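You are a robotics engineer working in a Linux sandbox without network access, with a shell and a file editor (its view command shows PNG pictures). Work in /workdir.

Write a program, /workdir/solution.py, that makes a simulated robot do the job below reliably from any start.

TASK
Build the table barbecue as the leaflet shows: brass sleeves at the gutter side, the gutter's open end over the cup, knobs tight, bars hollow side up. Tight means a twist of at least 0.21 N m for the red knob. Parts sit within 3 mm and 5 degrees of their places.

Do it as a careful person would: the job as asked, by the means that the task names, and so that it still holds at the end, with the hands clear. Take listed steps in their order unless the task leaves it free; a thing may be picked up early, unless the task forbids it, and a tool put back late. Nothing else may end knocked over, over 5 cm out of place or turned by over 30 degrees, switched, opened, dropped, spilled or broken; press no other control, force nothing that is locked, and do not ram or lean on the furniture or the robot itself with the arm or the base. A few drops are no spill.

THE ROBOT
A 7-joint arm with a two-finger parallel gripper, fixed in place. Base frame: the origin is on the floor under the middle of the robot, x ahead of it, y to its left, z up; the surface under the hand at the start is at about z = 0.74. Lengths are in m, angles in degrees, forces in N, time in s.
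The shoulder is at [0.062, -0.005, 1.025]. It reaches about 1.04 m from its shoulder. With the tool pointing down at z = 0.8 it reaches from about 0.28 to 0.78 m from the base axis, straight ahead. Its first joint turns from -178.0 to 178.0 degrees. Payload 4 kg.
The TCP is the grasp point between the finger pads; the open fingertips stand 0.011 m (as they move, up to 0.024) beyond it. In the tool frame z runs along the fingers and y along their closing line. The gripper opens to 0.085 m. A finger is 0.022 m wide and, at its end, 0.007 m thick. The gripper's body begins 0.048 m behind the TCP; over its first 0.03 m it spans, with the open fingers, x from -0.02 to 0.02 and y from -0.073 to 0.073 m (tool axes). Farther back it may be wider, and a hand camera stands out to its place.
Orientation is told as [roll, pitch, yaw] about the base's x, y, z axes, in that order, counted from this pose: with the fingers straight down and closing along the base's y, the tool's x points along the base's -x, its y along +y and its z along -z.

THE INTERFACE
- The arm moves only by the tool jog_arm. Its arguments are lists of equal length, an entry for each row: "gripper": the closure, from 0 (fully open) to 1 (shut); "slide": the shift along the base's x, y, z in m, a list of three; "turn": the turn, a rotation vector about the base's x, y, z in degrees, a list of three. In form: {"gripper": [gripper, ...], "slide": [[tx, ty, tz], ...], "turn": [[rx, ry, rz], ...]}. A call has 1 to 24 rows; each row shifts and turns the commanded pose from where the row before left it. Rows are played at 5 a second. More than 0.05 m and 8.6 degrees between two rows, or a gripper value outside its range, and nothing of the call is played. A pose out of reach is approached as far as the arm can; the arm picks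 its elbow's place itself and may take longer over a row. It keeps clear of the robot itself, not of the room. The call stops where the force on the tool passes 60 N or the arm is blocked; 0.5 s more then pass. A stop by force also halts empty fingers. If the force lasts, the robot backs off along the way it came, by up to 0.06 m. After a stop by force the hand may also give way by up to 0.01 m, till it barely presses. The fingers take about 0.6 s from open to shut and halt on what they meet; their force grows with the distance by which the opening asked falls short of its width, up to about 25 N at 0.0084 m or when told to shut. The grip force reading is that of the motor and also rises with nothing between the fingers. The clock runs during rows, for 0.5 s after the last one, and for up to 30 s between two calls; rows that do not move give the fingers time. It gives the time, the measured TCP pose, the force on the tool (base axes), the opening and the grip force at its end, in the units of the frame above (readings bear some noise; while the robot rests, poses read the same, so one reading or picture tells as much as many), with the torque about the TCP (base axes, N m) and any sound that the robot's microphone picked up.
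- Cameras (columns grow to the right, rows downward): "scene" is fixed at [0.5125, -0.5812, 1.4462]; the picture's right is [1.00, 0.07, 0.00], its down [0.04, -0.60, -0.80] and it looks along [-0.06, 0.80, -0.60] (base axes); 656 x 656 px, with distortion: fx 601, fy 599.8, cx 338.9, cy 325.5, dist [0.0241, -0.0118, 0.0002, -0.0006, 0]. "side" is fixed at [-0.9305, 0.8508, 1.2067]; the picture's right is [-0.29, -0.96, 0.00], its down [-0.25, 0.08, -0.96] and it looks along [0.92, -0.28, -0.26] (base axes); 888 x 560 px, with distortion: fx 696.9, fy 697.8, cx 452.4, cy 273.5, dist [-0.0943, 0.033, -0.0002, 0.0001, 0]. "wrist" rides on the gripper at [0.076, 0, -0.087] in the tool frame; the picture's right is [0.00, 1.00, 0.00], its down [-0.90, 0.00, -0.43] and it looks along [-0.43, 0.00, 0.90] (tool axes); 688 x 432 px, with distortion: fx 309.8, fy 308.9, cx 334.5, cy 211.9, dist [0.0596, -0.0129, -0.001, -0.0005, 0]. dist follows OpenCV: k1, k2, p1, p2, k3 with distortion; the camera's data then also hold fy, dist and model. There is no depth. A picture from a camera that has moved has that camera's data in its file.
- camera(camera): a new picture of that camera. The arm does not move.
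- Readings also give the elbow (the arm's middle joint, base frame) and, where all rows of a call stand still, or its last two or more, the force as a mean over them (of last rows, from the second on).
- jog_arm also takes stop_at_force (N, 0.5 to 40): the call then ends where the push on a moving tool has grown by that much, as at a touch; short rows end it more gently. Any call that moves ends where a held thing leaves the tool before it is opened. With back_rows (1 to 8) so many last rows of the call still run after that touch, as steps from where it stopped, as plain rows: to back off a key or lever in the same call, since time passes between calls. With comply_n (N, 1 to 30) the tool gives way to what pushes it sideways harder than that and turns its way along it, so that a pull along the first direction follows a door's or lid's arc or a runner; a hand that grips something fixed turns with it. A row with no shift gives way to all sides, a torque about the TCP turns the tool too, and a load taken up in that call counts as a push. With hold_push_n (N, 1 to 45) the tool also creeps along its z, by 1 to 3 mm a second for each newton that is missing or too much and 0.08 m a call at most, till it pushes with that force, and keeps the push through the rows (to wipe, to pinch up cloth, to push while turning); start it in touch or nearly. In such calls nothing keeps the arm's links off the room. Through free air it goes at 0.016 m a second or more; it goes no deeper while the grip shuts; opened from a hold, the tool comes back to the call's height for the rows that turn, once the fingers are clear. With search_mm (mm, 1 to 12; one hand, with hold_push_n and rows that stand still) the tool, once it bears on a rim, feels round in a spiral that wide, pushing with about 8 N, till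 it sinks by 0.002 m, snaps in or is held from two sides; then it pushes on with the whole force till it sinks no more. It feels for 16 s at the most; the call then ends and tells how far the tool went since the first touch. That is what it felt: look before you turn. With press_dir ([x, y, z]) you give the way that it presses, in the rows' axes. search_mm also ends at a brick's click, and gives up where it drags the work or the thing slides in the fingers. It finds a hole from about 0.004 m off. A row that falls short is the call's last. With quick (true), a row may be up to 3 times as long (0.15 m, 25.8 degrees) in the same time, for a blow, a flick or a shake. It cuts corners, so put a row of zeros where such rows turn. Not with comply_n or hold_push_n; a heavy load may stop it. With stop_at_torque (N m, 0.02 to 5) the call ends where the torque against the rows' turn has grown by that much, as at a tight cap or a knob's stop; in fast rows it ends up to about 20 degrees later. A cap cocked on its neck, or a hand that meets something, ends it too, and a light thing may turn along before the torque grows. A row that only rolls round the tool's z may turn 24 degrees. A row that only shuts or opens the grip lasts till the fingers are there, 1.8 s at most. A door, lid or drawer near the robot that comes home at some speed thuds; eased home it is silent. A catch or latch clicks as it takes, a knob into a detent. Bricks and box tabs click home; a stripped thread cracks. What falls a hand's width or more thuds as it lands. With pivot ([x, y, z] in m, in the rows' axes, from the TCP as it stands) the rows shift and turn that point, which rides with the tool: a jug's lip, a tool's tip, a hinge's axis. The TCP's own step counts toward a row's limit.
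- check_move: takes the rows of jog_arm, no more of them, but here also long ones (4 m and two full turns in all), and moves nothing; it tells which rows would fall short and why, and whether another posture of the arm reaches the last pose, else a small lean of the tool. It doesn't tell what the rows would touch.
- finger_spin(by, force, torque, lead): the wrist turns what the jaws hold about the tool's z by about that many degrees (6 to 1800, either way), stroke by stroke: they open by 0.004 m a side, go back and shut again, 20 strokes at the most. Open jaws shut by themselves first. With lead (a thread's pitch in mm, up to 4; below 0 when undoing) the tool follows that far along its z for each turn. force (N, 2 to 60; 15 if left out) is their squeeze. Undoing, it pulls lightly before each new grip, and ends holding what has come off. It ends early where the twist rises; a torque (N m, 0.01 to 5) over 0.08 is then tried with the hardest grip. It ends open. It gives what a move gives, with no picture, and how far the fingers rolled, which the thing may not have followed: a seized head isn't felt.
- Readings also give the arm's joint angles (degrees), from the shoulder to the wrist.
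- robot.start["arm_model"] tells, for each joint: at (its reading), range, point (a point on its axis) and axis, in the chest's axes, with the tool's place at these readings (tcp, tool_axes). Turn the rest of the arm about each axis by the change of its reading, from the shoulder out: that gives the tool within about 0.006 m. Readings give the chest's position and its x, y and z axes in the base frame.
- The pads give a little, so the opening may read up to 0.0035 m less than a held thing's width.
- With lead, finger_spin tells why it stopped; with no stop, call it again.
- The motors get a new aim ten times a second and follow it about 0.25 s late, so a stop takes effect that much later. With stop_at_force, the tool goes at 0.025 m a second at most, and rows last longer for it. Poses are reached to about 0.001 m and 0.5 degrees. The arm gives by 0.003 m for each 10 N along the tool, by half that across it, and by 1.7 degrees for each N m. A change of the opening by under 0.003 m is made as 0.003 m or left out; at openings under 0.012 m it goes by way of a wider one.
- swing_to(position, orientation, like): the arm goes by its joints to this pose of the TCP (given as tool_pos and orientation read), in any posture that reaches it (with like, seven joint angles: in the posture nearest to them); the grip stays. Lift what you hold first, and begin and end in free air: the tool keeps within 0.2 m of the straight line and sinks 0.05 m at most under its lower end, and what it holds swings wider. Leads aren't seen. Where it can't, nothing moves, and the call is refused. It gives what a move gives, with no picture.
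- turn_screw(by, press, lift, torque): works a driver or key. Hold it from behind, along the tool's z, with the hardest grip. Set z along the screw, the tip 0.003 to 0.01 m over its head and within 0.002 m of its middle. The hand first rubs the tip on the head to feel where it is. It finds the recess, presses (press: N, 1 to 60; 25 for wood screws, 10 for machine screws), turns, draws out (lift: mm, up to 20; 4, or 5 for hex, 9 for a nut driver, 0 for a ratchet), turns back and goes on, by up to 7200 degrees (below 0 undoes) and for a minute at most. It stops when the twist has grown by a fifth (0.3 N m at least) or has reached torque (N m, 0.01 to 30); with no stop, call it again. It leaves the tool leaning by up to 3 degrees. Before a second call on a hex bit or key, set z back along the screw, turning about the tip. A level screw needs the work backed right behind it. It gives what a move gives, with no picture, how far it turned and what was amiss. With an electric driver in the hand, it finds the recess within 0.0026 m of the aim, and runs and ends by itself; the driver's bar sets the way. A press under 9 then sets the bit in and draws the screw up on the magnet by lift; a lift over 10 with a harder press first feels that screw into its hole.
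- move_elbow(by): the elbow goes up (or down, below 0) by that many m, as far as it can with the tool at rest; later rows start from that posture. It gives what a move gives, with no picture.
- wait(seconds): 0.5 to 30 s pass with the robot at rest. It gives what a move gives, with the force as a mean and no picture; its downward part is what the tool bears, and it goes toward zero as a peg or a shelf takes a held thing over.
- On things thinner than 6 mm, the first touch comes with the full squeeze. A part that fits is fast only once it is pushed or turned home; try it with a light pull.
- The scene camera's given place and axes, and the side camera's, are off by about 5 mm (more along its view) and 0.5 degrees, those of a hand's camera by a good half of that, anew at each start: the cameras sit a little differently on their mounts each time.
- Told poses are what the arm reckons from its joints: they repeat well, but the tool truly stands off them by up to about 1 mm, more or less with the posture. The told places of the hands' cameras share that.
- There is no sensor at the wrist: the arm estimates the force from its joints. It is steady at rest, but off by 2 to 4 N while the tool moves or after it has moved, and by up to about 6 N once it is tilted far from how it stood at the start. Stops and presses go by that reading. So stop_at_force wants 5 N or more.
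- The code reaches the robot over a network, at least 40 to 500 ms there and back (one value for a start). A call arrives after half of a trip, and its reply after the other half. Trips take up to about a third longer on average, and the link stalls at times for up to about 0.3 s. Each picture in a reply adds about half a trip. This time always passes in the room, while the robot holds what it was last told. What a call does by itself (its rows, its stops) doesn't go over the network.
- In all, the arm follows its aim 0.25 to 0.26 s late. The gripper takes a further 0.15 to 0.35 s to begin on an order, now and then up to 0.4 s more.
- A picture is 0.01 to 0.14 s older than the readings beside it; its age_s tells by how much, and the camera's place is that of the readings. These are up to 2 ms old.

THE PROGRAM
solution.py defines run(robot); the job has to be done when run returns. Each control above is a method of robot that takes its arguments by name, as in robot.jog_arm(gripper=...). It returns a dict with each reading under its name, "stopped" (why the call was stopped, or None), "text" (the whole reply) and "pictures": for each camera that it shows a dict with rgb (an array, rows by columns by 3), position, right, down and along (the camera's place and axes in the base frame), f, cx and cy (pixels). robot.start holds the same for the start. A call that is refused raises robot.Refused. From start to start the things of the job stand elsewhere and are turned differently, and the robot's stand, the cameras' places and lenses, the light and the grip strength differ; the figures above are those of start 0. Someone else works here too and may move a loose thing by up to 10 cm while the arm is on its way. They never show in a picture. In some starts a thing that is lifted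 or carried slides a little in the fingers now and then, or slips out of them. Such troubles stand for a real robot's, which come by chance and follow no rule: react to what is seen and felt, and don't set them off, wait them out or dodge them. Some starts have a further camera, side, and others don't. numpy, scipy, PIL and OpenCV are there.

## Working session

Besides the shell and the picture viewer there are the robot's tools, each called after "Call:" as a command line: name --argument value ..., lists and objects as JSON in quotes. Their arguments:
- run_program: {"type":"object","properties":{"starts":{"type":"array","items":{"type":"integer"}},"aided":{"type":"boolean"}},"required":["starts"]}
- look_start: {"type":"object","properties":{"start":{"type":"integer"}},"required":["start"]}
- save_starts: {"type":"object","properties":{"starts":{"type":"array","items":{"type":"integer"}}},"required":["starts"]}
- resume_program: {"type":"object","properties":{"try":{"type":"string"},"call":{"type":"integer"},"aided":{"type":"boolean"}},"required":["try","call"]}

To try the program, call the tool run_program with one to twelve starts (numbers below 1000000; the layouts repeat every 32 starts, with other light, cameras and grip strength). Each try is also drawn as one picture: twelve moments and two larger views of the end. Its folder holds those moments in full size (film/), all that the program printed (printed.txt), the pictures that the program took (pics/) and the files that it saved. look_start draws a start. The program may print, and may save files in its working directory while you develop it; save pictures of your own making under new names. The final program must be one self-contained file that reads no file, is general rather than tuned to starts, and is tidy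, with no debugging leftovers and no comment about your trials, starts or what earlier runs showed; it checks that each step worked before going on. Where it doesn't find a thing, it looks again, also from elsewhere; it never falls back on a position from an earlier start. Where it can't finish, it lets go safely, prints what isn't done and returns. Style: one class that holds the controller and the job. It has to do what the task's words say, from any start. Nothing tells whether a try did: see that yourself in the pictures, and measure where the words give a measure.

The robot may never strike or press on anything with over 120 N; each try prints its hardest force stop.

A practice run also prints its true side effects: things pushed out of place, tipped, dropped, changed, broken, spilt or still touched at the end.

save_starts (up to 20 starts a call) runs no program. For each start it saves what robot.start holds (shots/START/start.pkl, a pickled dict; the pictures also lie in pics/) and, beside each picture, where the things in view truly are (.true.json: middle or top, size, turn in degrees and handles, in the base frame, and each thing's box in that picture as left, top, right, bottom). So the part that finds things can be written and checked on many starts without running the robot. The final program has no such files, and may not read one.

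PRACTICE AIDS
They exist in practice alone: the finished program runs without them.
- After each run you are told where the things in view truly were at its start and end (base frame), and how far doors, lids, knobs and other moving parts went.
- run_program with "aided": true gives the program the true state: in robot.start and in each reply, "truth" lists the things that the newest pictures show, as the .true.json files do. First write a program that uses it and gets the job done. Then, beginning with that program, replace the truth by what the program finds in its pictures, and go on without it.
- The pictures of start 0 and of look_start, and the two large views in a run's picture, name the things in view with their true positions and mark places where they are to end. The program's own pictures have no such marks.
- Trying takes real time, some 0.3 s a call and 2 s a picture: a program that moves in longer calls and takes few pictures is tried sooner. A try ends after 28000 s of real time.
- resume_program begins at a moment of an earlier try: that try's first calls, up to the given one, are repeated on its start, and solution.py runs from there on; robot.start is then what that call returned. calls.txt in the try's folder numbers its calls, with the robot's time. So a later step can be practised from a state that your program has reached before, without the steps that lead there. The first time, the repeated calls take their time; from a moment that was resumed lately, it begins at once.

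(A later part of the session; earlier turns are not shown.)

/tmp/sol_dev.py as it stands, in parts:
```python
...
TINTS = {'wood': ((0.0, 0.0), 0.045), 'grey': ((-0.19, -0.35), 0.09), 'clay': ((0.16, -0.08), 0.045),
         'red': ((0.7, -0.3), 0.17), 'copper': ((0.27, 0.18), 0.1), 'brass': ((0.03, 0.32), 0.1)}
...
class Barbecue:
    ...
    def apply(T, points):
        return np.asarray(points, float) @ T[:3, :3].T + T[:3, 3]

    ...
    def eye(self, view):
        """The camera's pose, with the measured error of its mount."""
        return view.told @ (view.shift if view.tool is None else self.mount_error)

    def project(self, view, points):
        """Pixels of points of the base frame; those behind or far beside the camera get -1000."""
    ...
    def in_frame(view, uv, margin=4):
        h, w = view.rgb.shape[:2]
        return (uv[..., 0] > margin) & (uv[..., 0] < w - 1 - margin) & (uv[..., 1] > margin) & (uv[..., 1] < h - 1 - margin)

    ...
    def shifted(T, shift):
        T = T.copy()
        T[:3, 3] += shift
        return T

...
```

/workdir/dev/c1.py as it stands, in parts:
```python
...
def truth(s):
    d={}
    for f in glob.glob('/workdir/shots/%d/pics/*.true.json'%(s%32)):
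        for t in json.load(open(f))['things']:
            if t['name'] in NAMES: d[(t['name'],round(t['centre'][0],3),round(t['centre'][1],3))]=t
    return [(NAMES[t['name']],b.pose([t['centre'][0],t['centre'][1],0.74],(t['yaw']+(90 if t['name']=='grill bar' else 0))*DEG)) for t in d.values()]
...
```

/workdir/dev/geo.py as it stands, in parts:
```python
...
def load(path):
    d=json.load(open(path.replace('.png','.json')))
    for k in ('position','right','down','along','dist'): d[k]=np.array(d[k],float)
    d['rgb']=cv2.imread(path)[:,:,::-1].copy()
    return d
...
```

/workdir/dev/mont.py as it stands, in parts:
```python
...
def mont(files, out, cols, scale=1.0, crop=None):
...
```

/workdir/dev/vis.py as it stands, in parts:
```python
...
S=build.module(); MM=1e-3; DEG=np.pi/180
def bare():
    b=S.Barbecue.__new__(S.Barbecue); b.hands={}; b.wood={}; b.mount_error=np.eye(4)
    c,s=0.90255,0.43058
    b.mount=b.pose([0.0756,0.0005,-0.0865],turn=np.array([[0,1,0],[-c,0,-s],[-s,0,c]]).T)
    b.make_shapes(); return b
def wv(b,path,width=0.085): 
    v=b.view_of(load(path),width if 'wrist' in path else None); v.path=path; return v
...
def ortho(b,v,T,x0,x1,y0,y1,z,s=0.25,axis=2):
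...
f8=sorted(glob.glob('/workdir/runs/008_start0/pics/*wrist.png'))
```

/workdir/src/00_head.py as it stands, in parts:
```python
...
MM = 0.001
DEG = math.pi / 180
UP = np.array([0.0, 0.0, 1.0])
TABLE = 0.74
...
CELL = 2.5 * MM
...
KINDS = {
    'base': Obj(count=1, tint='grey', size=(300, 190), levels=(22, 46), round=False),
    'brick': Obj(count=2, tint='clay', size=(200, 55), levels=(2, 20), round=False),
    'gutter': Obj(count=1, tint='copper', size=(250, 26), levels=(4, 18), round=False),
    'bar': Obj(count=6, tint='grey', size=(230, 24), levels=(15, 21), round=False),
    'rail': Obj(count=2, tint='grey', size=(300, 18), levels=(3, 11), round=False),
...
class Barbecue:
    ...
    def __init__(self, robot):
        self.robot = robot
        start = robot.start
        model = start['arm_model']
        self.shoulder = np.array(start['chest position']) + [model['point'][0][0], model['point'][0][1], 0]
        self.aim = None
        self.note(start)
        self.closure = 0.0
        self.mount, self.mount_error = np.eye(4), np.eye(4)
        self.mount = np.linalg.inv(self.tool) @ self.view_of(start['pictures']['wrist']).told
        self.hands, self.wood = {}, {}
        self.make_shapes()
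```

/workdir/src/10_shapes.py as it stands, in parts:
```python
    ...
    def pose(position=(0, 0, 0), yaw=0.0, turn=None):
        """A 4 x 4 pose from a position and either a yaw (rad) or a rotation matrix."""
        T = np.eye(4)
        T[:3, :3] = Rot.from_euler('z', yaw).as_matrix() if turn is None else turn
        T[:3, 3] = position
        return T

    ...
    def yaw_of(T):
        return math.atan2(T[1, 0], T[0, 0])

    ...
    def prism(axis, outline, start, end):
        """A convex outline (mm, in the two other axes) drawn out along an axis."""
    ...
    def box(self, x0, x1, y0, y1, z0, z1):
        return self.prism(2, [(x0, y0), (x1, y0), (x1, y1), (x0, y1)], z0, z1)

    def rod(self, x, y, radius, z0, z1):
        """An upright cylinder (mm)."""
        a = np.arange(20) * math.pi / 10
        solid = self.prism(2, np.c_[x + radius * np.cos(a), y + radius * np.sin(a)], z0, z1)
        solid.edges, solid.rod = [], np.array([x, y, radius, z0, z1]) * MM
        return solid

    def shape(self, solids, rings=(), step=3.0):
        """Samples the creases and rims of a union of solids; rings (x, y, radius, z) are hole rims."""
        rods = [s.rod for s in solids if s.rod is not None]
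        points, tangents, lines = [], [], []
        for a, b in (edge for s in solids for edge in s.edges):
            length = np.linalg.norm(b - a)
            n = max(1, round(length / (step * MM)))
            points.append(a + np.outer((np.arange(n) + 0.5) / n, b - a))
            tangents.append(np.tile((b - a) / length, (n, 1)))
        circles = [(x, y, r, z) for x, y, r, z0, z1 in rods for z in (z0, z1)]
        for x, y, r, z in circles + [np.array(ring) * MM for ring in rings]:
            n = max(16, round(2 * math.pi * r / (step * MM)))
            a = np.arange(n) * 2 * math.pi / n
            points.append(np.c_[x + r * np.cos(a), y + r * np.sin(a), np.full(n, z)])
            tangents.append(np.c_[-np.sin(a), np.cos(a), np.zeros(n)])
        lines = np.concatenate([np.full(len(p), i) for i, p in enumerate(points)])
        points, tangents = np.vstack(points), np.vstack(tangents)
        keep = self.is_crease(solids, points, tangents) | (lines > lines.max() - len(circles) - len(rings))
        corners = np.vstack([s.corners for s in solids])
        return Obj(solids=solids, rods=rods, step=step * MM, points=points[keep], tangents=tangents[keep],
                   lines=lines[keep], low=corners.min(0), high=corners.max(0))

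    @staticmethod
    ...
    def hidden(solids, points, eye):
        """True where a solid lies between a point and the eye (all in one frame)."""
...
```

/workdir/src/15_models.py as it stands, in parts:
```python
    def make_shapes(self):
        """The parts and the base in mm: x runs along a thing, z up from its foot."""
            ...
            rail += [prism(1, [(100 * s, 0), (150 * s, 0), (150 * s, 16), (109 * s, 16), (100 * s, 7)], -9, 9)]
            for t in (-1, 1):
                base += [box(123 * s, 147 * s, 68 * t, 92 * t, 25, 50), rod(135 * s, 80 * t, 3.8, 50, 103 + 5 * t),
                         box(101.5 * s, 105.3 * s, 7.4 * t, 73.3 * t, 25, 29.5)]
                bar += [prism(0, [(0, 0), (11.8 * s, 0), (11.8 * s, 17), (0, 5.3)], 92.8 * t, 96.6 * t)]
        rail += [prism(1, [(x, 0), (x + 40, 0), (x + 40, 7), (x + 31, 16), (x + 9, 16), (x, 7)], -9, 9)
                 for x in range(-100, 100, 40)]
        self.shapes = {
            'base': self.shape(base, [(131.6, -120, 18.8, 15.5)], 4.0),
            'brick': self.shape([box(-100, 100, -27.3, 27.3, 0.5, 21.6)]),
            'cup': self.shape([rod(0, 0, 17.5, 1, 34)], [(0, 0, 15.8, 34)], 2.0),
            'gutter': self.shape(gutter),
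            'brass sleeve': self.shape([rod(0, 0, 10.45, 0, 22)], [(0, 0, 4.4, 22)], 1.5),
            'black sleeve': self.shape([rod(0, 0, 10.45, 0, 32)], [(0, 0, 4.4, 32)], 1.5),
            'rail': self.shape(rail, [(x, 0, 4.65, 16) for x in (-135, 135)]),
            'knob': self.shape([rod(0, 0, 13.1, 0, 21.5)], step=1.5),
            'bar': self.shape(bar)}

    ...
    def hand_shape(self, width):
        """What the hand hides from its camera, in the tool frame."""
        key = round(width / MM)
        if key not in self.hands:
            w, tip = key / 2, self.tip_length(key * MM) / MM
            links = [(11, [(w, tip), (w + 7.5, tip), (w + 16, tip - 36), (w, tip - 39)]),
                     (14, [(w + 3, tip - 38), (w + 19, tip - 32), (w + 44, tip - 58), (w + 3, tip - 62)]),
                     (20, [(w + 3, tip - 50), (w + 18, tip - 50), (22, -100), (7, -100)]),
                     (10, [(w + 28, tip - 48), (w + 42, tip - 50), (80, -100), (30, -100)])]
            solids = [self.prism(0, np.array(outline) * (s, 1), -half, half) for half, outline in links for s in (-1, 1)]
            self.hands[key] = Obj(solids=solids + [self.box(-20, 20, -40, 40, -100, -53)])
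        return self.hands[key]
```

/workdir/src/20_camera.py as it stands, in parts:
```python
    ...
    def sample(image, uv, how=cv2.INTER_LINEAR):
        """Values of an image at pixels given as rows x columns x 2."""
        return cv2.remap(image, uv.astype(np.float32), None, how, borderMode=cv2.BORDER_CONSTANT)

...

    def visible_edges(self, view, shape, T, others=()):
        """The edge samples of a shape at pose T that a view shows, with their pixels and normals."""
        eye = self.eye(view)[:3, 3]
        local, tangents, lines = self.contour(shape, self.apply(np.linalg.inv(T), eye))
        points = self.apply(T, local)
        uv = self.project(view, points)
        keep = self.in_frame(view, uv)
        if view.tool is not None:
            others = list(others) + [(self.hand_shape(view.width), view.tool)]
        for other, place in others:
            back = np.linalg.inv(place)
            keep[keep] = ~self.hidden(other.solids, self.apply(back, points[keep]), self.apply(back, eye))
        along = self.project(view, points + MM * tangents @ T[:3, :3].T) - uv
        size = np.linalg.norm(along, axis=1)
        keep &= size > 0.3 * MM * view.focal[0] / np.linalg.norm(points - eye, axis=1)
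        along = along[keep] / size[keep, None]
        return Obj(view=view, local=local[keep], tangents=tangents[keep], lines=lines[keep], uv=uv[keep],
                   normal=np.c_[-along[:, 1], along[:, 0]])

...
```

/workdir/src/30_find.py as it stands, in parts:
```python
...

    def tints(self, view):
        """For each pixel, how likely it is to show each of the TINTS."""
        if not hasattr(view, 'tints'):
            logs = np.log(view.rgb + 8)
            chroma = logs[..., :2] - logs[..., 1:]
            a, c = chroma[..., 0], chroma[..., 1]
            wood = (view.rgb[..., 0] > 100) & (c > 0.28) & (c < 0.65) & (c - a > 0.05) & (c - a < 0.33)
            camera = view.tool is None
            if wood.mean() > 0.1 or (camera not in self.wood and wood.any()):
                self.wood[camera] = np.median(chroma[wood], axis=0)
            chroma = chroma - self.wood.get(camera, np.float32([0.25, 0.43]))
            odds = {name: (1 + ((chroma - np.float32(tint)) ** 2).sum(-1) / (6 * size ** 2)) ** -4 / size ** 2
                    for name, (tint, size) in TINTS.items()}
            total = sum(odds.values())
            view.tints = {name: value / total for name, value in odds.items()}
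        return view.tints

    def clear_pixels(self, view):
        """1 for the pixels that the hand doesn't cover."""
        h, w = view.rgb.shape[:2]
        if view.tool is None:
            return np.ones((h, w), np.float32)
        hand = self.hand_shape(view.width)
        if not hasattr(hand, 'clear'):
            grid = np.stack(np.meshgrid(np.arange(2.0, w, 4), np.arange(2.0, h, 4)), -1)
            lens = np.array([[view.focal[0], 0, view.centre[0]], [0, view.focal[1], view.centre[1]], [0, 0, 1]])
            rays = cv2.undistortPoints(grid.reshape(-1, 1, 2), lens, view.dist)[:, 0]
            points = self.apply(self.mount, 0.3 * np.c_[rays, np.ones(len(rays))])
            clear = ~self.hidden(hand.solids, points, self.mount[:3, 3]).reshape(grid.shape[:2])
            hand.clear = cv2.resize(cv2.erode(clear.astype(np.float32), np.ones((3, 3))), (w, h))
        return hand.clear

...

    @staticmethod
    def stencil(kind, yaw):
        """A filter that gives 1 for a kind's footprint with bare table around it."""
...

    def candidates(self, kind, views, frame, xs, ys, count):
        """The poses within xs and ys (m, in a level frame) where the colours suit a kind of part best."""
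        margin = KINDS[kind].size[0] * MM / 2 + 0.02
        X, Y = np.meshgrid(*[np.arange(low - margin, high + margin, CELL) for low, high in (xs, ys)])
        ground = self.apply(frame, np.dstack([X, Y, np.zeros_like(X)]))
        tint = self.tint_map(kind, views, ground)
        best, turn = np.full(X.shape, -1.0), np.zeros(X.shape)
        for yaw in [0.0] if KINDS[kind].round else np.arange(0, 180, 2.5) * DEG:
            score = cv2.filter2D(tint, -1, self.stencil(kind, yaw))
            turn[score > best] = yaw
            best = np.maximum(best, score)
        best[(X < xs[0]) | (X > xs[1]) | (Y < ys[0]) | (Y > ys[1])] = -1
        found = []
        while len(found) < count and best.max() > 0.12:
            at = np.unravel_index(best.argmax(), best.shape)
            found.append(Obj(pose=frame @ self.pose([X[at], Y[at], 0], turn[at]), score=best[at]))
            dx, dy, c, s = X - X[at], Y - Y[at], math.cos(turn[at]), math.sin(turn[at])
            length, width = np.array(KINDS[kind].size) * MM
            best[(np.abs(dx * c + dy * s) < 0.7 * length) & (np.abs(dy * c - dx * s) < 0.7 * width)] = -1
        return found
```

View /workdir/v/a.png

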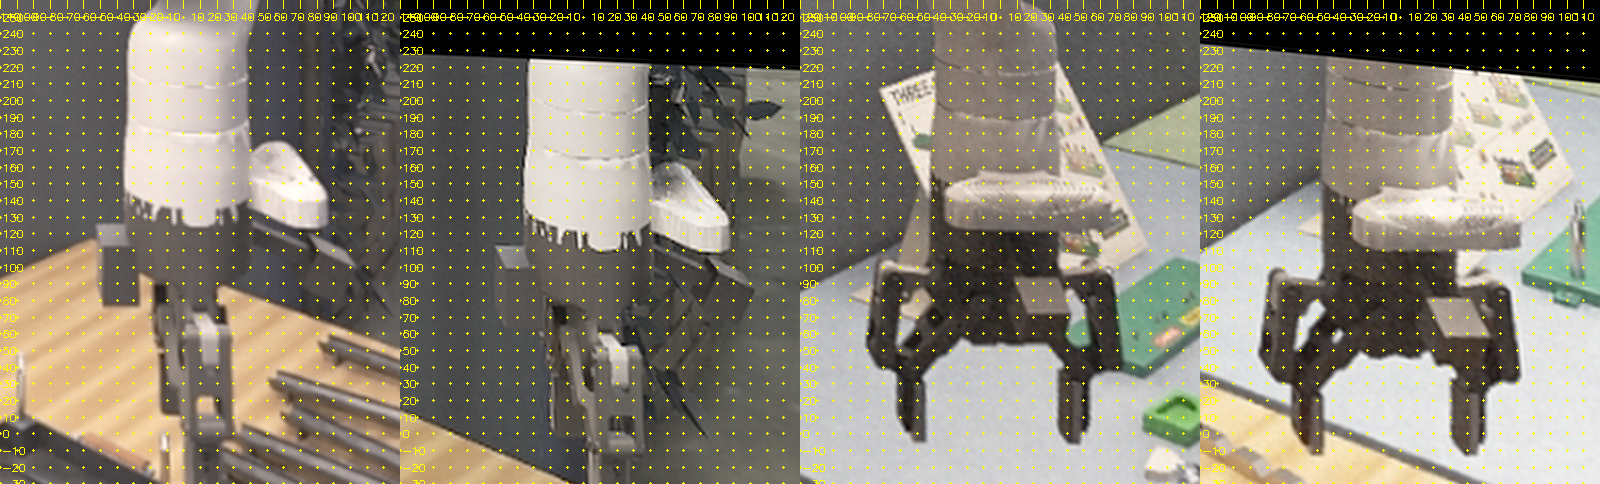

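```bash
cd /workdir && cat > dev/h2.py <<'EOF'
from c1 import *
b=bare(); T,b.mount_error=pickle.load(open('/workdir/v/cal1.pkl','rb'))
V=[wv(b,f) for f in f4[1:]+f8[1:6]]
ims=[]
for P in ([.17,0,.04],[-.17,0,.04]):
    P=b.apply(T,P)
    vs=[v for v in V if b.in_frame(v,b.project(v,P[None]),40)[0] and b.project(v,P[None])[0,1]<300]
    vs.sort(key=lambda v:np.linalg.norm((b.eye(v)[:3,3]-P)[:2]))
    v=vs[0]; print(b.apply(np.linalg.inv(T),b.eye(v)[:3,3]))
    x0=130 if len(ims)==0 else -200
    ims.append(ortho(b,v,T,x0,x0+70,-80,80,38,0.35))
    v=vs[-1]; print(b.apply(np.linalg.inv(T),b.eye(v)[:3,3]))
    ims.append(ortho(b,v,T,x0,x0+70,-80,80,38,0.35))
mont(ims,'/workdir/v/a.png',4)
EOF
cd dev && python3 h2.py; cat leaf.py | head -30
```

```text
[-0.04015743 -0.0398246   0.28056663]
[-0.01572637 -0.16599135  0.3986137 ]
[-0.09861932 -0.10171844  0.15982979]
[-0.01572637 -0.16599135  0.3986137 ]
import sys; sys.path.insert(0,'dev')
from geo import *
fs=sorted(glob.glob('runs/005_start0/pics/*wrist.png'))
BL=np.array([0.4822,0.7287,0.7419]);BR=np.array([0.7651,0.4180,0.7433]);TL=np.array([0.586,0.8194,1.0041])
ex=(BR-BL)/np.linalg.norm(BR-BL); ey=TL-BL; ey-=ex*(ey@ex); ey/=np.linalg.norm(ey)
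def rect(c,u0,u1,v0,v1,s=1e-4):
    U,V=np.meshgrid(np.arange(u0,u1,s),np.arange(v1,v0,-s))
    uv=proj(c,BL+U[...,None]*ex+V[...,None]*ey).astype(np.float32)
    return cv2.remap(c['rgb'],uv[...,0],uv[...,1],cv2.INTER_LANCZOS4)
def avg(ids,*box):
    ims=[rect(load(fs[i]),*box).astype(np.float32) for i in ids]
    g=lambda i: cv2.cvtColor(i,cv2.COLOR_RGB2GRAY)
    out=[ims[0]]
    for im in ims[1:]:
        W=np.eye(3,dtype=np.float32)
        _,W=cv2.findTransformECC(g(ims[0]),g(im),W,cv2.MOTION_HOMOGRAPHY,(3,100,1e-6),None,5)
        out.append(cv2.warpPerspective(im,W,im.shape[1::-1],flags=cv2.INTER_CUBIC|cv2.WARP_INVERSE_MAP,borderMode=cv2.BORDER_REPLICATE))
    m=np.mean(out,0); m=m+1.0*(m-cv2.GaussianBlur(m,(0,0),5))
    return np.clip(m,0,255).astype(np.uint8)[:,:,::-1]
if __name__=='__main__':
    cv2.imwrite('v/a.png',avg([3,4,5,6,7],0.29,0.40,0.008,0.088))
    cv2.imwrite('v/b.png',avg([8,9],0.14,0.255,0.008,0.092))
```

View /workdir/v/a.png

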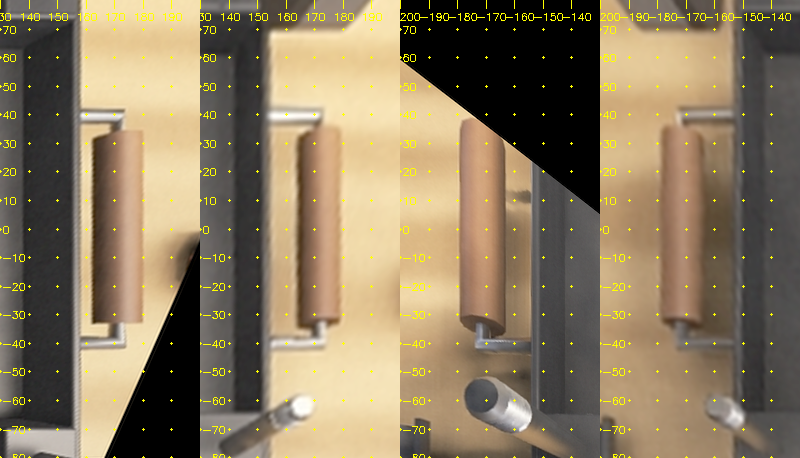

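```bash
cd /workdir && python3 - <<'EOF'
s=open('src/10_shapes.py').read()
s=s.replace('''    def shape(self, solids, rings=(), step=3.0):
        """Samples the creases and rims of a union of solids; rings (x, y, radius, z) are hole rims."""
''','''    def shape(self, solids, rings=(), step=3.0, filler=()):
        """Samples the creases and rims of a union of solids.

        Rings (x, y, radius, z) are the rims of holes; filler solids take up room but show no edges.
        """
''')
s=s.replace('''        corners = np.vstack([s.corners for s in solids])
        return Obj(solids=solids, rods=rods, step=step * MM, points=points[keep], tangents=tangents[keep],
                   lines=lines[keep], low=corners.min(0), high=corners.max(0))
''','''        solids = solids + list(filler)
        corners = np.vstack([s.corners for s in solids])
        low, high = corners.min(0), corners.max(0)
        return Obj(solids=solids, rods=rods, step=step * MM, points=points[keep], tangents=tangents[keep],
                   lines=lines[keep], low=low, high=high, skin=np.vstack([points, corners]),
                   hull=solids if len(solids) < 3 else [self.box(*np.c_[low, high].ravel() / MM)])
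''')
s+='''    def clearance(self, shape, T, things):
        """About the least distance (m, 0.02 at most) from a shape at pose T to the table and to things."""
        least = min(0.02, self.apply(T, shape.skin)[:, 2].min() - TABLE)
        for thing in things:
            other, between = self.shapes[thing.kind], np.linalg.inv(thing.pose) @ T
            for points, body in ((self.apply(between, shape.skin), other),
                                 (self.apply(np.linalg.inv(between), other.skin), shape)):
                points = points[((points > body.low - least) & (points < body.high + least)).all(1)]
                if not len(points):
                    break
                for s in body.solids:
                    least = min(least, (points @ s.planes[:, :3].T + s.planes[:, 3]).max(1).min())
        return least

'''
s=s.replace("points[((points > body.low - least) & (points < body.high + least)).all(1)]","points[((points > body.low - 0.02) & (points < body.high + 0.02)).all(1)]")
open('src/10_shapes.py','w').write(s)

s=open('src/15_models.py').read()
s=s.replace("""            'base': self.shape(base, [(131.6, -120, 18.8, 15.5)], 4.0),
""","""            'base': self.shape(base, [(131.6, -120, 18.8, 15.5)], 4.0,
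                               [box(152 * s, 178 * s, -42, 42, 31, 45) for s in (-1, 1)]),
            'leaflet': self.shape([prism(0, [(0, 1), (139, 263), (139.5, 262.7), (0.5, 0.7)], -210, 210)], step=8.0,
                                  filler=[prism(0, [(3, 1), (139, 255), (200, 1)], -208, 208)]),
""")
s=s.replace('''        """What the hand hides from its camera, in the tool frame."""''','''        """The hand at an opening, in the tool frame; its cover is what it hides from its own camera."""''')
s=s.replace('''            self.hands[key] = Obj(solids=solids + [self.box(-20, 20, -40, 40, -100, -53)])
''','''            solids.append(self.box(-20, 20, -40, 40, -100, -53))
            body = [self.rod(0, 0, 43, -250, -85), self.box(55, 108, -20, 20, -125, -72),
                    self.box(-62, -38, -20, 20, -120, -78), self.box(40, 88, -48, 48, -175, -125)]
            self.hands[key] = self.shape(solids + body, step=5.0)
            self.hands[key].cover = solids
''')
open('src/15_models.py','w').write(s)

s=open('src/20_camera.py').read()
s=s.replace('''        if view.tool is not None:
            others = list(others) + [(self.hand_shape(view.width), view.tool)]
        for other, place in others:
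            back = np.linalg.inv(place)
            keep[keep] = ~self.hidden(other.solids, self.apply(back, points[keep]), self.apply(back, eye))
''','''        keep[keep] = ~self.covered(view, points[keep], others)
''')
s=s.replace('''    def visible_edges(self''','''    def covered(self, view, points, things):
        """True for the points that the hand or one of the things hides in a view."""
        eye = self.eye(view)[:3, 3]
        bodies = [(self.shapes[thing.kind], thing.pose) for thing in things]
        bodies = [(shape.hull, shape.solids, T) for shape, T in bodies]
        if view.tool is not None:
            hand = self.hand_shape(view.width)
            bodies.append((hand.hull, hand.cover, view.tool))
        out = np.zeros(len(points), bool)
        for hull, solids, T in bodies:
            back = np.linalg.inv(T)
            local, source = self.apply(back, points), self.apply(back, eye)
            maybe = self.hidden(hull, local, source) & ~out
            if maybe.any():
                out[maybe] = self.hidden(solids, local[maybe], source)
        return out

    def visible_edges(self''')
open('src/20_camera.py','w').write(s)

s=open('src/30_find.py').read()
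a=s.index("    def clear_pixels"); c=s.index("    @staticmethod\n    def stencil")
s=s[:a]+'''    def clear_pixels(self, view, things):
        """1 for the pixels that show neither the hand nor one of the things."""
        h, w = view.rgb.shape[:2]
        grid = np.stack(np.meshgrid(np.arange(1.5, w, 4), np.arange(1.5, h, 4)), -1)
        lens = np.array([[view.focal[0], 0, view.centre[0]], [0, view.focal[1], view.centre[1]], [0, 0, 1]])
        rays = cv2.undistortPoints(grid.reshape(-1, 1, 2), lens, view.dist)[:, 0]
        clear = ~self.covered(view, self.apply(self.eye(view), 2 * np.c_[rays, np.ones(len(rays))]), things)
        return cv2.resize(cv2.erode(clear.reshape(grid.shape[:2]).astype(np.float32), np.ones((3, 3))), (w, h))

    def tint_map(self, tint, levels, views, ground, things=()):
        """How much the columns over points of the table show a tint; steep views count most."""
        total, weights = np.zeros(ground.shape[:2], np.float32), np.zeros(ground.shape[:2], np.float32)
        for view in views:
            both = np.dstack([self.tints(view)[tint], self.clear_pixels(view, things)])
            low, high = (self.sample(both, self.project(view, ground + z * MM * UP)) for z in levels)
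            rays = self.eye(view)[:3, 3] - ground
            weight = (np.minimum(low, high)[..., 1] > 0.99) * (rays[..., 2] ** 2 / (rays ** 2).sum(-1)) ** 3
            total += weight * np.minimum(low, high)[..., 0]
            weights += weight
        return total / np.maximum(weights, 1e-4)

    def ground(self, frame, xs, ys, margin=0.0):
        """A grid over the table: its coordinates in a level frame, and its points."""
        X, Y = np.meshgrid(*[np.arange(low - margin, high + margin, CELL) for low, high in (xs, ys)])
        return X, Y, self.apply(frame, np.dstack([X, Y, np.zeros_like(X)]))

'''+s[c:]
s=s.replace('''    def candidates(self, kind, views, frame, xs, ys, count):''','''    def candidates(self, kind, views, frame, xs, ys, count, things=()):''')
s=s.replace('''        margin = KINDS[kind].size[0] * MM / 2 + 0.02
        X, Y = np.meshgrid(*[np.arange(low - margin, high + margin, CELL) for low, high in (xs, ys)])
        ground = self.apply(frame, np.dstack([X, Y, np.zeros_like(X)]))
        tint = self.tint_map(kind, views, ground)
''','''        X, Y, ground = self.ground(frame, xs, ys, KINDS[kind].size[0] * MM / 2 + 0.02)
        tint = self.tint_map(KINDS[kind].tint, KINDS[kind].levels, views, ground, things)
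        if self.table is not None:
            tint *= self.on_table(ground)
''')
s+='''    def on_table(self, points, margin=0.0):
        local = self.apply(np.linalg.inv(self.base.pose), points)[..., :2]
        return ((local > self.table[0] + margin) & (local < self.table[1] - margin)).all(-1)

    def measure_table(self, views):
        """The table's bounds in the base's frame."""
        X, Y, ground = self.ground(self.base.pose, (-0.9, 0.9), (-0.5, 0.4))
        wood = self.tint_map('wood', (0, 0), views, ground) > 0.6
        xs, ys = X[0, wood.sum(0) > 30], Y[wood.sum(1) > 60, 0]
        self.table = np.array([[xs.min(), ys.min()], [xs.max(), ys.max()]])

    def find_leaflet(self, view):
        """The leaflet behind the base, by its outline."""
        starts = [self.base.pose @ self.pose([x, y, 0], yaw * DEG)
                  for x in np.arange(-0.12, 0.13, 0.04) for y in (0.12, 0.155, 0.19) for yaw in (-6, 6)]
        fits = [self.fit(self.shapes['leaflet'], T, [view], [0.05, 0.05, 0.005, 0.03, 0.005, 0.15],
                         reaches=(16, 10, 5, 2)) for T in starts]
        best = max(fits, key=lambda f: f.share)
        self.log('leaflet', best.share, self.show(best.pose))  # dev
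        self.leaflet = Obj(kind='leaflet', pose=best.pose)

    def fit_lying(self, kind, T, views, others, slack=0.005, reaches=(5, 3, 2, 1.5)):
        """Fits a part that stands on the table; a gutter is tried both ways round."""
        free = [slack, slack, 0, 0, 0, 0 if KINDS[kind].round else 6 * slack]
        return self.fit(self.shapes[kind], T, views, free, others, reaches)

    def steepest(self, views, T, count):
        """The views that look most steeply at a place and have it in the clear."""
        def rank(view):
            ray = self.eye(view)[:3, 3] - T[:3, 3]
            shown = self.in_frame(view, self.project(view, T[:3, 3][None]), 15)[0]
            return 2 * (shown and not self.covered(view, T[:3, 3][None], [self.leaflet])[0]) + ray[2] / np.linalg.norm(ray)
        return sorted(views, key=rank)[-count:]

    def find_parts(self, views, xs, ys):
        """Looks within xs and ys (base's frame) for the parts that are missing from the list."""
        for kind in list(KINDS)[1:]:
            missing = KINDS[kind].count - sum(part.kind == kind for part in self.parts)
            if missing <= 0:
                continue
            found = []
            for guess in self.candidates(kind, views, self.base.pose, xs, ys, missing + 4, self.things()):
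                fit = self.fit_lying(kind, guess.pose, self.steepest(views, guess.pose, 3), self.things())
                found.append((fit.share * (guess.score + 0.5), fit))
                self.log('   ', kind, guess.score, fit.share, fit.seen, self.show(fit.pose))  # dev
            for _, fit in sorted(found, key=lambda entry: -entry[0]):
                raised = self.shifted(fit.pose, 4 * MM * UP)
                if (missing and fit.share > 0.35 and fit.seen > 40
                        and self.clearance(self.shapes[kind], raised, self.things()) > -2 * MM):
                    self.parts.append(Obj(kind=kind, pose=fit.pose, place=None))
                    missing -= 1

    def things(self, but=None):
        return [self.base, self.leaflet] + [part for part in self.parts if part is not but]

'''
open('src/30_find.py','w').write(s)

s=open('src/00_head.py').read()
s=s.replace('''        self.make_shapes()
''','''        self.make_shapes()
        self.base = self.leaflet = self.table = None
        self.parts = []

    def log(self, *words):  # dev
        text = ' '.join('%.3f' % w if isinstance(w, (float, np.floating)) else str(w) for w in words)  # dev
        open('log.txt', 'a').write('%6.1f %s\\n' % (self.state['time'], text))  # dev
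  # dev
    def show(self, T, frame=None):  # dev
        frame = frame if frame is not None else self.base.pose if self.base is not None else np.eye(4)  # dev
        L = np.linalg.inv(frame) @ T  # dev
        return '[%.1f %.1f %.1f | %.2f %.2f %.2f]' % (*L[:3, 3] / MM, *Rot.from_matrix(L[:3, :3]).as_euler('xyz', degrees=True))  # dev
''')
open('src/00_head.py','w').write(s)
s=open('dev/vis.py').read()
s=s.replace("b.wood={};","b.wood={}; b.base=b.leaflet=b.table=None; b.parts=[]; b.log=lambda *w: print(*['%.2f'%x if isinstance(x,(float,np.floating)) else x for x in w]);")
open('dev/vis.py','w').write(s)
EOF
cat > dev/c3.py <<'EOF'
from c1 import *
import time
bases=pickle.load(open('/workdir/v/bases.pkl','rb'))
for s in (2,9,13,27):
    b=bare(); t0=time.time()
    V=[wv(b,f) for f in sorted(glob.glob('/workdir/runs/009_start%d/pics/*wrist.png'%s))[1:]]
    sc=wv(b,sorted(glob.glob('/workdir/runs/009_start%d/pics/*scene.png'%s))[0])
    C=b.candidates('base',V[6:],bases[s]@b.pose([0,0,0.74-bases[s][2,3]]),(-.05,.05),(-.05,.05),1)
    T=C[0].pose; T=b.pose([*T[:2,3],0.74],b.yaw_of(T))
    f=b.fit(b.shapes['base'],T,V[6:]+[V[2],V[5]],[.01,.01,.001,.001,.001,.03],reaches=(8,6,5,4,3,2,2,1.5),mount=True)
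    b.base=S.Obj(kind='base',pose=f.pose)
    b.measure_table(V); b.find_leaflet(sc); print(s,b.table.ravel(),time.time()-t0)
    L=[]; b.log=lambda *w: L.append(w)
    b.find_parts(V,*b.table.T); tr=truth(s)
    for k in list(S.KINDS)[1:]:
        print('  ',k,' '.join('%.2f/%.2f/%d'%w[2:5] for w in L if w[1]==k),'|',[round(min([np.linalg.norm(P[:2,3]-p.pose[:2,3]) for kk,P in tr if kk==k]+[1])*1000,1) for p in b.parts if p.kind==k])
    print(time.time()-t0)
EOF
cd dev && python3 c3.py | sed 's/np.float64//g'
```

```text
leaflet 0.99 [78.1 160.4 9.5 | -3.16 -0.06 5.12]
2 [-0.5975 -0.32    0.6     0.27  ] 5.6379170417785645
   brick 0.78/0.82/622 0.77/0.87/608 0.32/0.05/628 0.30/0.06/732 0.26/0.07/556 0.20/0.06/631 | [(0.4), (1.8)]
   gutter 0.49/0.63/1291 0.19/0.15/1218 0.18/0.17/1352 0.17/0.18/1651 0.14/0.15/1651 | [(0.6)]
   bar 0.88/0.87/826 0.88/0.89/1100 0.86/0.74/1831 0.81/0.74/1618 0.77/0.91/1149 0.75/0.83/2031 0.72/0.45/1104 0.72/0.55/814 0.37/0.29/1602 0.36/0.27/929 | [(1.4), (0.9), (1.5), (1.1), (1.4), (1.0)]
   rail 0.91/0.83/519 0.89/0.84/697 0.27/0.17/567 0.26/0.30/339 0.25/0.13/1199 0.24/0.16/687 | [(0.8), (1.1)]
   knob 0.79/0.72/224 0.59/0.83/326 0.50/0.83/321 0.47/0.65/287 | [1000, 1000, 1000, 1000]
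   cup 0.91/0.70/374 0.44/0.03/166 0.44/0.12/331 0.44/0.04/248 0.42/0.09/438 | [(0.9)]
   brass sleeve 0.59/0.91/347 0.32/0.90/349 | [(0.9), (0.7)]
   black sleeve 0.37/0.93/340 0.25/0.97/324 0.18/0.11/175 0.14/0.06/256 0.13/0.13/309 0.13/0.19/256 | [(0.5), (0.9)]
27.69240975379944
leaflet 0.95 [-32.3 149.2 11.4 | -2.07 -0.43 4.06]
9 [-0.6    -0.32    0.6     0.3675] 5.268550872802734
   brick 0.79/0.72/606 0.77/0.81/677 0.37/0.13/598 0.32/0.10/619 0.27/0.06/647 0.24/0.05/640 | [(1.6), (1.8)]
   gutter 0.62/0.70/1301 0.18/0.15/1387 0.18/0.17/1357 0.17/0.15/1366 0.13/0.17/960 | [(1.1)]
   bar 0.92/0.76/1159 0.87/0.75/1955 0.83/0.75/1964 0.78/0.75/1849 0.76/0.70/1914 0.74/0.39/1199 0.73/0.79/1938 0.71/0.54/824 0.61/0.22/948 0.39/0.36/823 | [(1.4), (1.1), (1.4), (1.6), (1.0), (1.2)]
   rail 0.92/0.77/519 0.85/0.80/594 0.49/0.20/501 0.44/0.18/476 0.31/0.32/622 0.25/0.18/545 | [(1.2), (1.8)]
   knob 0.61/0.69/315 0.60/0.72/337 0.55/0.78/334 0.55/0.81/338 | [1000, 1000, 1000, 1000]
   cup 0.94/0.73/446 0.59/0.03/166 0.54/0.08/166 0.52/0.16/166 0.52/0.16/166 | [(0.5)]
   brass sleeve 0.56/0.84/348 0.52/0.91/349 | [(1.7), (1.7)]
   black sleeve 0.57/0.17/128 0.52/0.19/128 0.51/0.17/128 0.50/0.19/128 0.50/0.22/128 0.42/0.15/128 | []
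28.75900888442993
leaflet 0.98 [-106.5 140.3 25.6 | -1.92 0.44 -6.52]
13 [-0.5975 -0.32    0.6     0.31  ] 3.9244625568389893
   brick 0.89/0.82/552 0.85/0.88/672 0.33/0.15/714 0.32/0.05/616 0.31/0.09/468 0.29/0.05/579 | [(1.7), (0.8)]
   gutter 0.53/0.72/1330 0.20/0.15/1280 0.18/0.23/1667 0.17/0.15/1413 0.13/0.15/1658 | [(2.8)]
   bar 0.89/0.55/811 0.83/0.73/2021 0.83/0.90/1130 0.82/0.65/2201 0.80/0.76/1869 0.76/0.45/1207 0.75/0.87/1900 0.73/0.59/812 0.39/0.30/1111 0.36/0.18/1654 | [(1.4), (1.1), (0.9), (0.7), (0.9), (1.8)]
   rail 0.94/0.83/514 0.92/0.85/576 0.26/0.19/845 0.25/0.36/340 0.25/0.19/539 0.24/0.53/192 | [(0.5), (0.2)]
   knob 0.67/0.76/308 0.58/0.80/338 0.57/0.78/312 0.57/0.81/337 | [1000, 1000, 1000, 1000]
   cup 0.81/0.75/277 0.46/0.05/166 0.43/0.07/396 0.41/0.08/406 0.39/0.11/375 | [(1.4)]
   brass sleeve 0.74/0.86/317 0.53/0.91/347 | [(0.2), (0.7)]
   black sleeve 0.38/0.98/270 0.29/0.95/384 0.20/0.10/128 0.15/0.09/325 0.15/0.22/128 0.14/0.04/299 | [(0.2), (0.8)]
29.177715063095093
leaflet 0.91 [-61.5 126.1 19.6 | -2.20 0.47 -0.83]
27 [-0.6    -0.32    0.6     0.2825] 5.637041091918945
   brick 0.68/0.82/576 0.57/0.72/683 0.28/0.18/703 0.27/0.03/664 0.15/0.04/466 0.14/0.04/669 | [(0.9), (0.1)]
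   gutter 0.54/0.71/1329 0.18/0.12/1279 0.17/0.12/1412 0.16/0.18/1409 0.12/0.10/1394 | [(0.3)]
   bar 0.90/0.41/1043 0.87/0.76/1787 0.80/0.57/1690 0.78/0.79/2061 0.77/0.69/1988 0.75/0.84/2358 0.75/0.30/988 0.56/0.24/826 0.38/0.29/2075 0.36/0.19/834 | [(0.8), (0.2), (0.8), (0.8), (0.9), (2.1)]
   rail 0.95/0.77/644 0.56/0.77/519 0.26/0.24/548 0.22/0.09/719 0.21/0.13/573 0.20/0.16/519 | [(0.1), (0.9)]
   knob 0.68/0.63/260 0.59/0.64/336 0.55/0.83/338 0.41/0.72/311 | [1000, 1000, 1000, 1000]
   cup 0.89/0.66/449 0.53/0.01/166 0.48/0.19/416 0.46/0.03/246 0.44/0.04/266 | [(0.9)]
   brass sleeve 0.62/0.88/324 0.59/0.83/232 | [(0.2), (1.0)]
   black sleeve 0.42/0.27/255 0.26/0.01/85 0.25/0.97/385 0.24/0.05/129 0.19/0.05/205 0.18/0.05/226 | [(0.4)]
29.758062601089478
```

```bash
cd /workdir && python3 - <<'EOF'
s=open('src/30_find.py').read()
a=s.index("    def tints"); c=s.index("    def clear_pixels")
s=s[:a]+'''    def tints(self, view):
        """For each pixel, how likely it is to show each of the TINTS."""
        if not hasattr(view, 'tints'):
            logs = np.log(view.rgb + 8)
            colour = np.dstack([logs[..., :2] - logs[..., 1:], logs[..., 1]])
            a, c = colour[..., 0], colour[..., 1]
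            wood = (view.rgb[..., 0] > 100) & (c > 0.28) & (c < 0.65) & (c - a > 0.05) & (c - a < 0.33)
            camera = view.tool is None
            if wood.mean() > 0.1 or (camera not in self.wood and wood.any()):
                self.wood[camera] = np.median(colour[wood], axis=0)
            colour -= self.wood.get(camera, np.float32([0.25, 0.43, 5.0]))
            odds = {name: (1 + ((colour[..., :2] - np.float32(tint)) ** 2).sum(-1) / (6 * size ** 2)) ** -4 / size ** 2
                    for name, (tint, size) in TINTS.items()}
            dark = np.clip((-colour[..., 2] - 0.6) / 0.3, 0, 1) * (colour[..., 1] < 0.03)
            odds['grey'] += dark * (odds['wood'] + odds['clay'])
            odds['wood'] *= 1 - dark
            odds['clay'] *= 1 - dark
            total = sum(odds.values())
            view.tints = {name: value / total for name, value in odds.items()}
        return view.tints

'''+s[c:]
s=s.replace('''        h, w = view.rgb.shape[:2]
        grid = np.stack''','''        key = [thing.pose.tobytes() for thing in things]
        if getattr(view, 'clear_of', None) == key:
            return view.clear
        h, w = view.rgb.shape[:2]
        grid = np.stack''')
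s=s.replace('''        return cv2.resize(cv2.erode(clear.reshape(grid.shape[:2]).astype(np.float32), np.ones((3, 3))), (w, h))
''','''        view.clear = cv2.resize(cv2.erode(clear.reshape(grid.shape[:2]).astype(np.float32), np.ones((3, 3))), (w, h))
        view.clear_of = key
        return view.clear
''')
a=s.index("    def find_leaflet"); c=s.index("    def fit_lying")
s=s[:a]+'''    def find_leaflet(self, scene, views):
        """The leaflet behind the base, by its outline."""
        shape, free = self.shapes['leaflet'], [0.05, 0.05, 0, 0.01, 0, 0.15]
        starts = [self.base.pose @ self.pose([x, y, 0], yaw * DEG)
                  for x in np.arange(-0.12, 0.13, 0.04) for y in (0.12, 0.155, 0.19) for yaw in (-6, 6)]
        rough = max((self.fit(shape, T, [scene], free, reaches=(16, 10, 6, 4)) for T in starts), key=lambda f: f.share)
        best = max((self.fit(shape, rough.pose @ self.pose([0, y, 0]), views, free, [self.base], (12, 8, 4, 2))
                    for y in (-0.015, 0, 0.015)), key=lambda f: f.share)
        self.log('leaflet', rough.share, self.show(rough.pose), best.share, best.seen, self.show(best.pose))  # dev
        self.leaflet = Obj(kind='leaflet', pose=best.pose)

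'''+s[c:]
a=s.index("    def find_parts"); c=s.index("    def things")
s=s[:a]+'''    def missing(self, kind):
        return KINDS[kind].count - sum(part.kind == kind for part in self.parts)

    def find_parts(self, views, xs, ys):
        """Looks within xs and ys (base's frame) for the parts that the list lacks, the long ones first."""
        for small in (False, True):
            found = []
            for kind in list(KINDS)[1:]:
                if KINDS[kind].round == small and self.missing(kind) > 0:
                    for guess in self.candidates(kind, views, self.base.pose, xs, ys, self.missing(kind) + 5, self.things()):
                        fit = self.fit_lying(kind, guess.pose, self.steepest(views, guess.pose, 3), self.things())
                        self.log('   ', kind, guess.score, fit.share, fit.seen, self.show(fit.pose))  # dev
                        if fit.share > (0.45 if small else 0.33) and fit.seen > 40 and (small or guess.score > 0.3):
                            found.append((fit.share + guess.score, kind, fit.pose))
            for _, kind, T in sorted(found, key=lambda entry: -entry[0]):
                if self.missing(kind) > 0 and not any(self.overlap(kind, T, part) for part in self.parts):
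                    self.parts.append(Obj(kind=kind, pose=T, place=None))

    def overlap(self, kind, T, thing):
        """Whether a part at pose T would stand inside a thing."""
        inner, outer = self.shapes[kind], self.shapes[thing.kind]
        spine = np.linspace([inner.low[0], 0, inner.high[2]], [inner.high[0], 0, inner.high[2]], 40) * (0.9, 0, 0.5)
        spine = self.apply(np.linalg.inv(thing.pose) @ T, spine)
        return ((spine > outer.low) & (spine < outer.high)).all(1).mean() > 0.15

'''+s[c:]
open('src/30_find.py','w').write(s)
EOF
sed -i 's/b.find_leaflet(sc)/b.find_leaflet(sc,V)/' dev/c3.py; cd dev && python3 c3.py | sed 's/np.float64//g' | grep -v "brick\|knob\|brass"
```

```text
leaflet 0.90 [74.3 166.5 -0.3 | -4.49 -0.08 5.26] 0.72 371 [76.8 165.3 -0.2 | -4.25 -0.06 5.77]
2 [-0.5975 -0.32    0.5975  0.2725] 5.486663103103638
   gutter 0.49/0.63/1291 0.19/0.15/1218 0.18/0.17/1352 0.17/0.18/1651 0.14/0.15/1651 | [(0.6)]
   bar 0.88/0.87/826 0.84/0.89/1100 0.81/0.74/1831 0.74/0.74/1618 0.72/0.45/1104 0.72/0.55/814 0.69/0.91/1149 0.65/0.83/2031 0.39/0.31/1542 0.37/0.27/929 0.37/0.35/823 | [(0.9), (1.4), (1.5), (1.4), (1.1), (1.0)]
   rail 0.93/0.83/519 0.90/0.84/697 0.61/0.28/519 0.47/0.19/1203 0.46/0.39/417 0.43/0.31/722 0.42/0.15/1148 | [(0.8), (1.1)]
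   cup 0.92/0.70/374 0.49/0.11/432 0.47/0.16/443 0.44/0.03/166 0.44/0.01/263 0.42/0.09/438 | [(0.9)]
   black sleeve 0.80/0.93/340 0.78/0.97/324 0.58/0.29/320 0.14/0.06/256 0.14/0.14/257 0.13/0.09/352 0.13/0.13/309 | [(0.9), (0.5)]
17.468490839004517
leaflet 0.59 [-44.3 165.3 0.0 | -0.83 0.01 4.68] 0.72 417 [-52.9 161.4 0.1 | -1.38 0.02 5.12]
9 [-0.5975 -0.32    0.5975  0.3175] 5.580425977706909
   gutter 0.62/0.70/1301 0.18/0.15/1387 0.18/0.17/1357 0.17/0.15/1366 0.13/0.13/1301 0.12/0.11/1108 | [(1.1)]
   bar 0.88/0.41/1139 0.81/0.75/1955 0.78/0.75/1964 0.75/0.39/1199 0.73/0.73/1848 0.71/0.54/824 0.69/0.70/1914 0.66/0.79/1938 0.40/0.19/1974 0.39/0.36/823 0.38/0.04/1598 | [(1.1), (1.4), (1.0), (1.6), (1.2), (0.9)]
   rail 0.95/0.77/519 0.86/0.80/594 0.54/0.23/691 0.48/0.24/956 0.45/0.18/1123 0.42/0.26/1289 0.42/0.23/1143 | [(1.2), (1.8)]
   cup 0.94/0.73/446 0.61/0.07/166 0.57/0.02/166 0.54/0.08/166 0.52/0.08/165 0.46/0.14/438 | [(0.5)]
   black sleeve 0.82/0.91/354 0.77/0.96/385 0.60/0.20/129 0.47/0.21/128 0.39/0.27/375 0.29/0.13/129 0.27/0.19/128 | [(1.4), (0.8)]
18.765029668807983
leaflet 0.86 [-68.3 167.1 -0.3 | -1.76 0.01 -6.86] 0.69 345 [-91.1 147.5 0.5 | -1.44 -0.02 -7.41]
13 [-0.5975 -0.32    0.5975  0.31  ] 5.603076696395874
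   gutter 0.53/0.71/1329 0.20/0.15/1280 0.18/0.23/1667 0.17/0.15/1414 0.13/0.15/1658 0.12/0.10/1218 | [(2.8)]
   bar 0.89/0.55/811 0.79/0.65/2201 0.79/0.90/1130 0.78/0.73/2021 0.76/0.44/1207 0.74/0.59/812 0.73/0.76/1869 0.68/0.87/1900 0.39/0.30/1111 0.36/0.55/532 0.36/0.18/1649 | [(1.4), (1.1), (0.7), (0.9), (0.9), (1.8)]
   rail 0.95/0.82/514 0.92/0.85/576 0.53/0.19/1392 0.53/0.21/530 0.50/0.25/1213 0.45/0.43/694 0.43/0.24/1329 | [(0.2), (0.5)]
   cup 0.81/0.74/277 0.48/0.14/489 0.47/0.14/130 0.45/0.04/166 0.43/0.07/396 0.41/0.08/406 | [(1.4)]
   black sleeve 0.81/0.95/384 0.72/0.98/270 0.29/0.17/116 0.15/0.09/325 0.14/0.04/299 | [(0.8), (0.2)]
20.350375652313232
leaflet 0.61 [-77.9 145.4 0.4 | -3.00 0.23 0.15] 0.58 322 [-76.6 131.1 1.1 | -2.98 0.17 -1.08]
27 [-0.5975 -0.32    0.6     0.27  ] 5.525423526763916
   gutter 0.54/0.71/1329 0.18/0.12/1279 0.17/0.12/1412 0.16/0.18/1409 0.12/0.10/1394 | [(0.3)]
   bar 0.89/0.43/1043 0.83/0.76/1786 0.75/0.30/988 0.74/0.56/1690 0.70/0.70/2064 0.69/0.84/2359 0.68/0.69/1988 0.56/0.24/826 0.43/0.13/1207 0.36/0.19/834 0.35/0.13/1175 | [(0.1), (0.9), (0.3), (0.8), (2.3), (0.9)]
   rail 0.96/0.77/644 0.58/0.14/742 0.57/0.77/519 0.51/0.21/1263 0.45/0.21/1052 0.44/0.20/1121 0.41/0.12/375 | [(0.1), (0.9)]
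   cup 0.89/0.66/449 0.57/0.03/183 0.51/0.03/166 0.48/0.20/363 0.45/0.09/229 0.45/0.03/160 | [(0.9)]
   black sleeve 0.78/0.94/288 0.71/0.97/385 0.59/0.07/150 0.41/0.06/181 0.37/0.14/291 0.37/0.06/251 0.36/0.04/299 | [(0.2), (0.4)]
19.23326063156128
```

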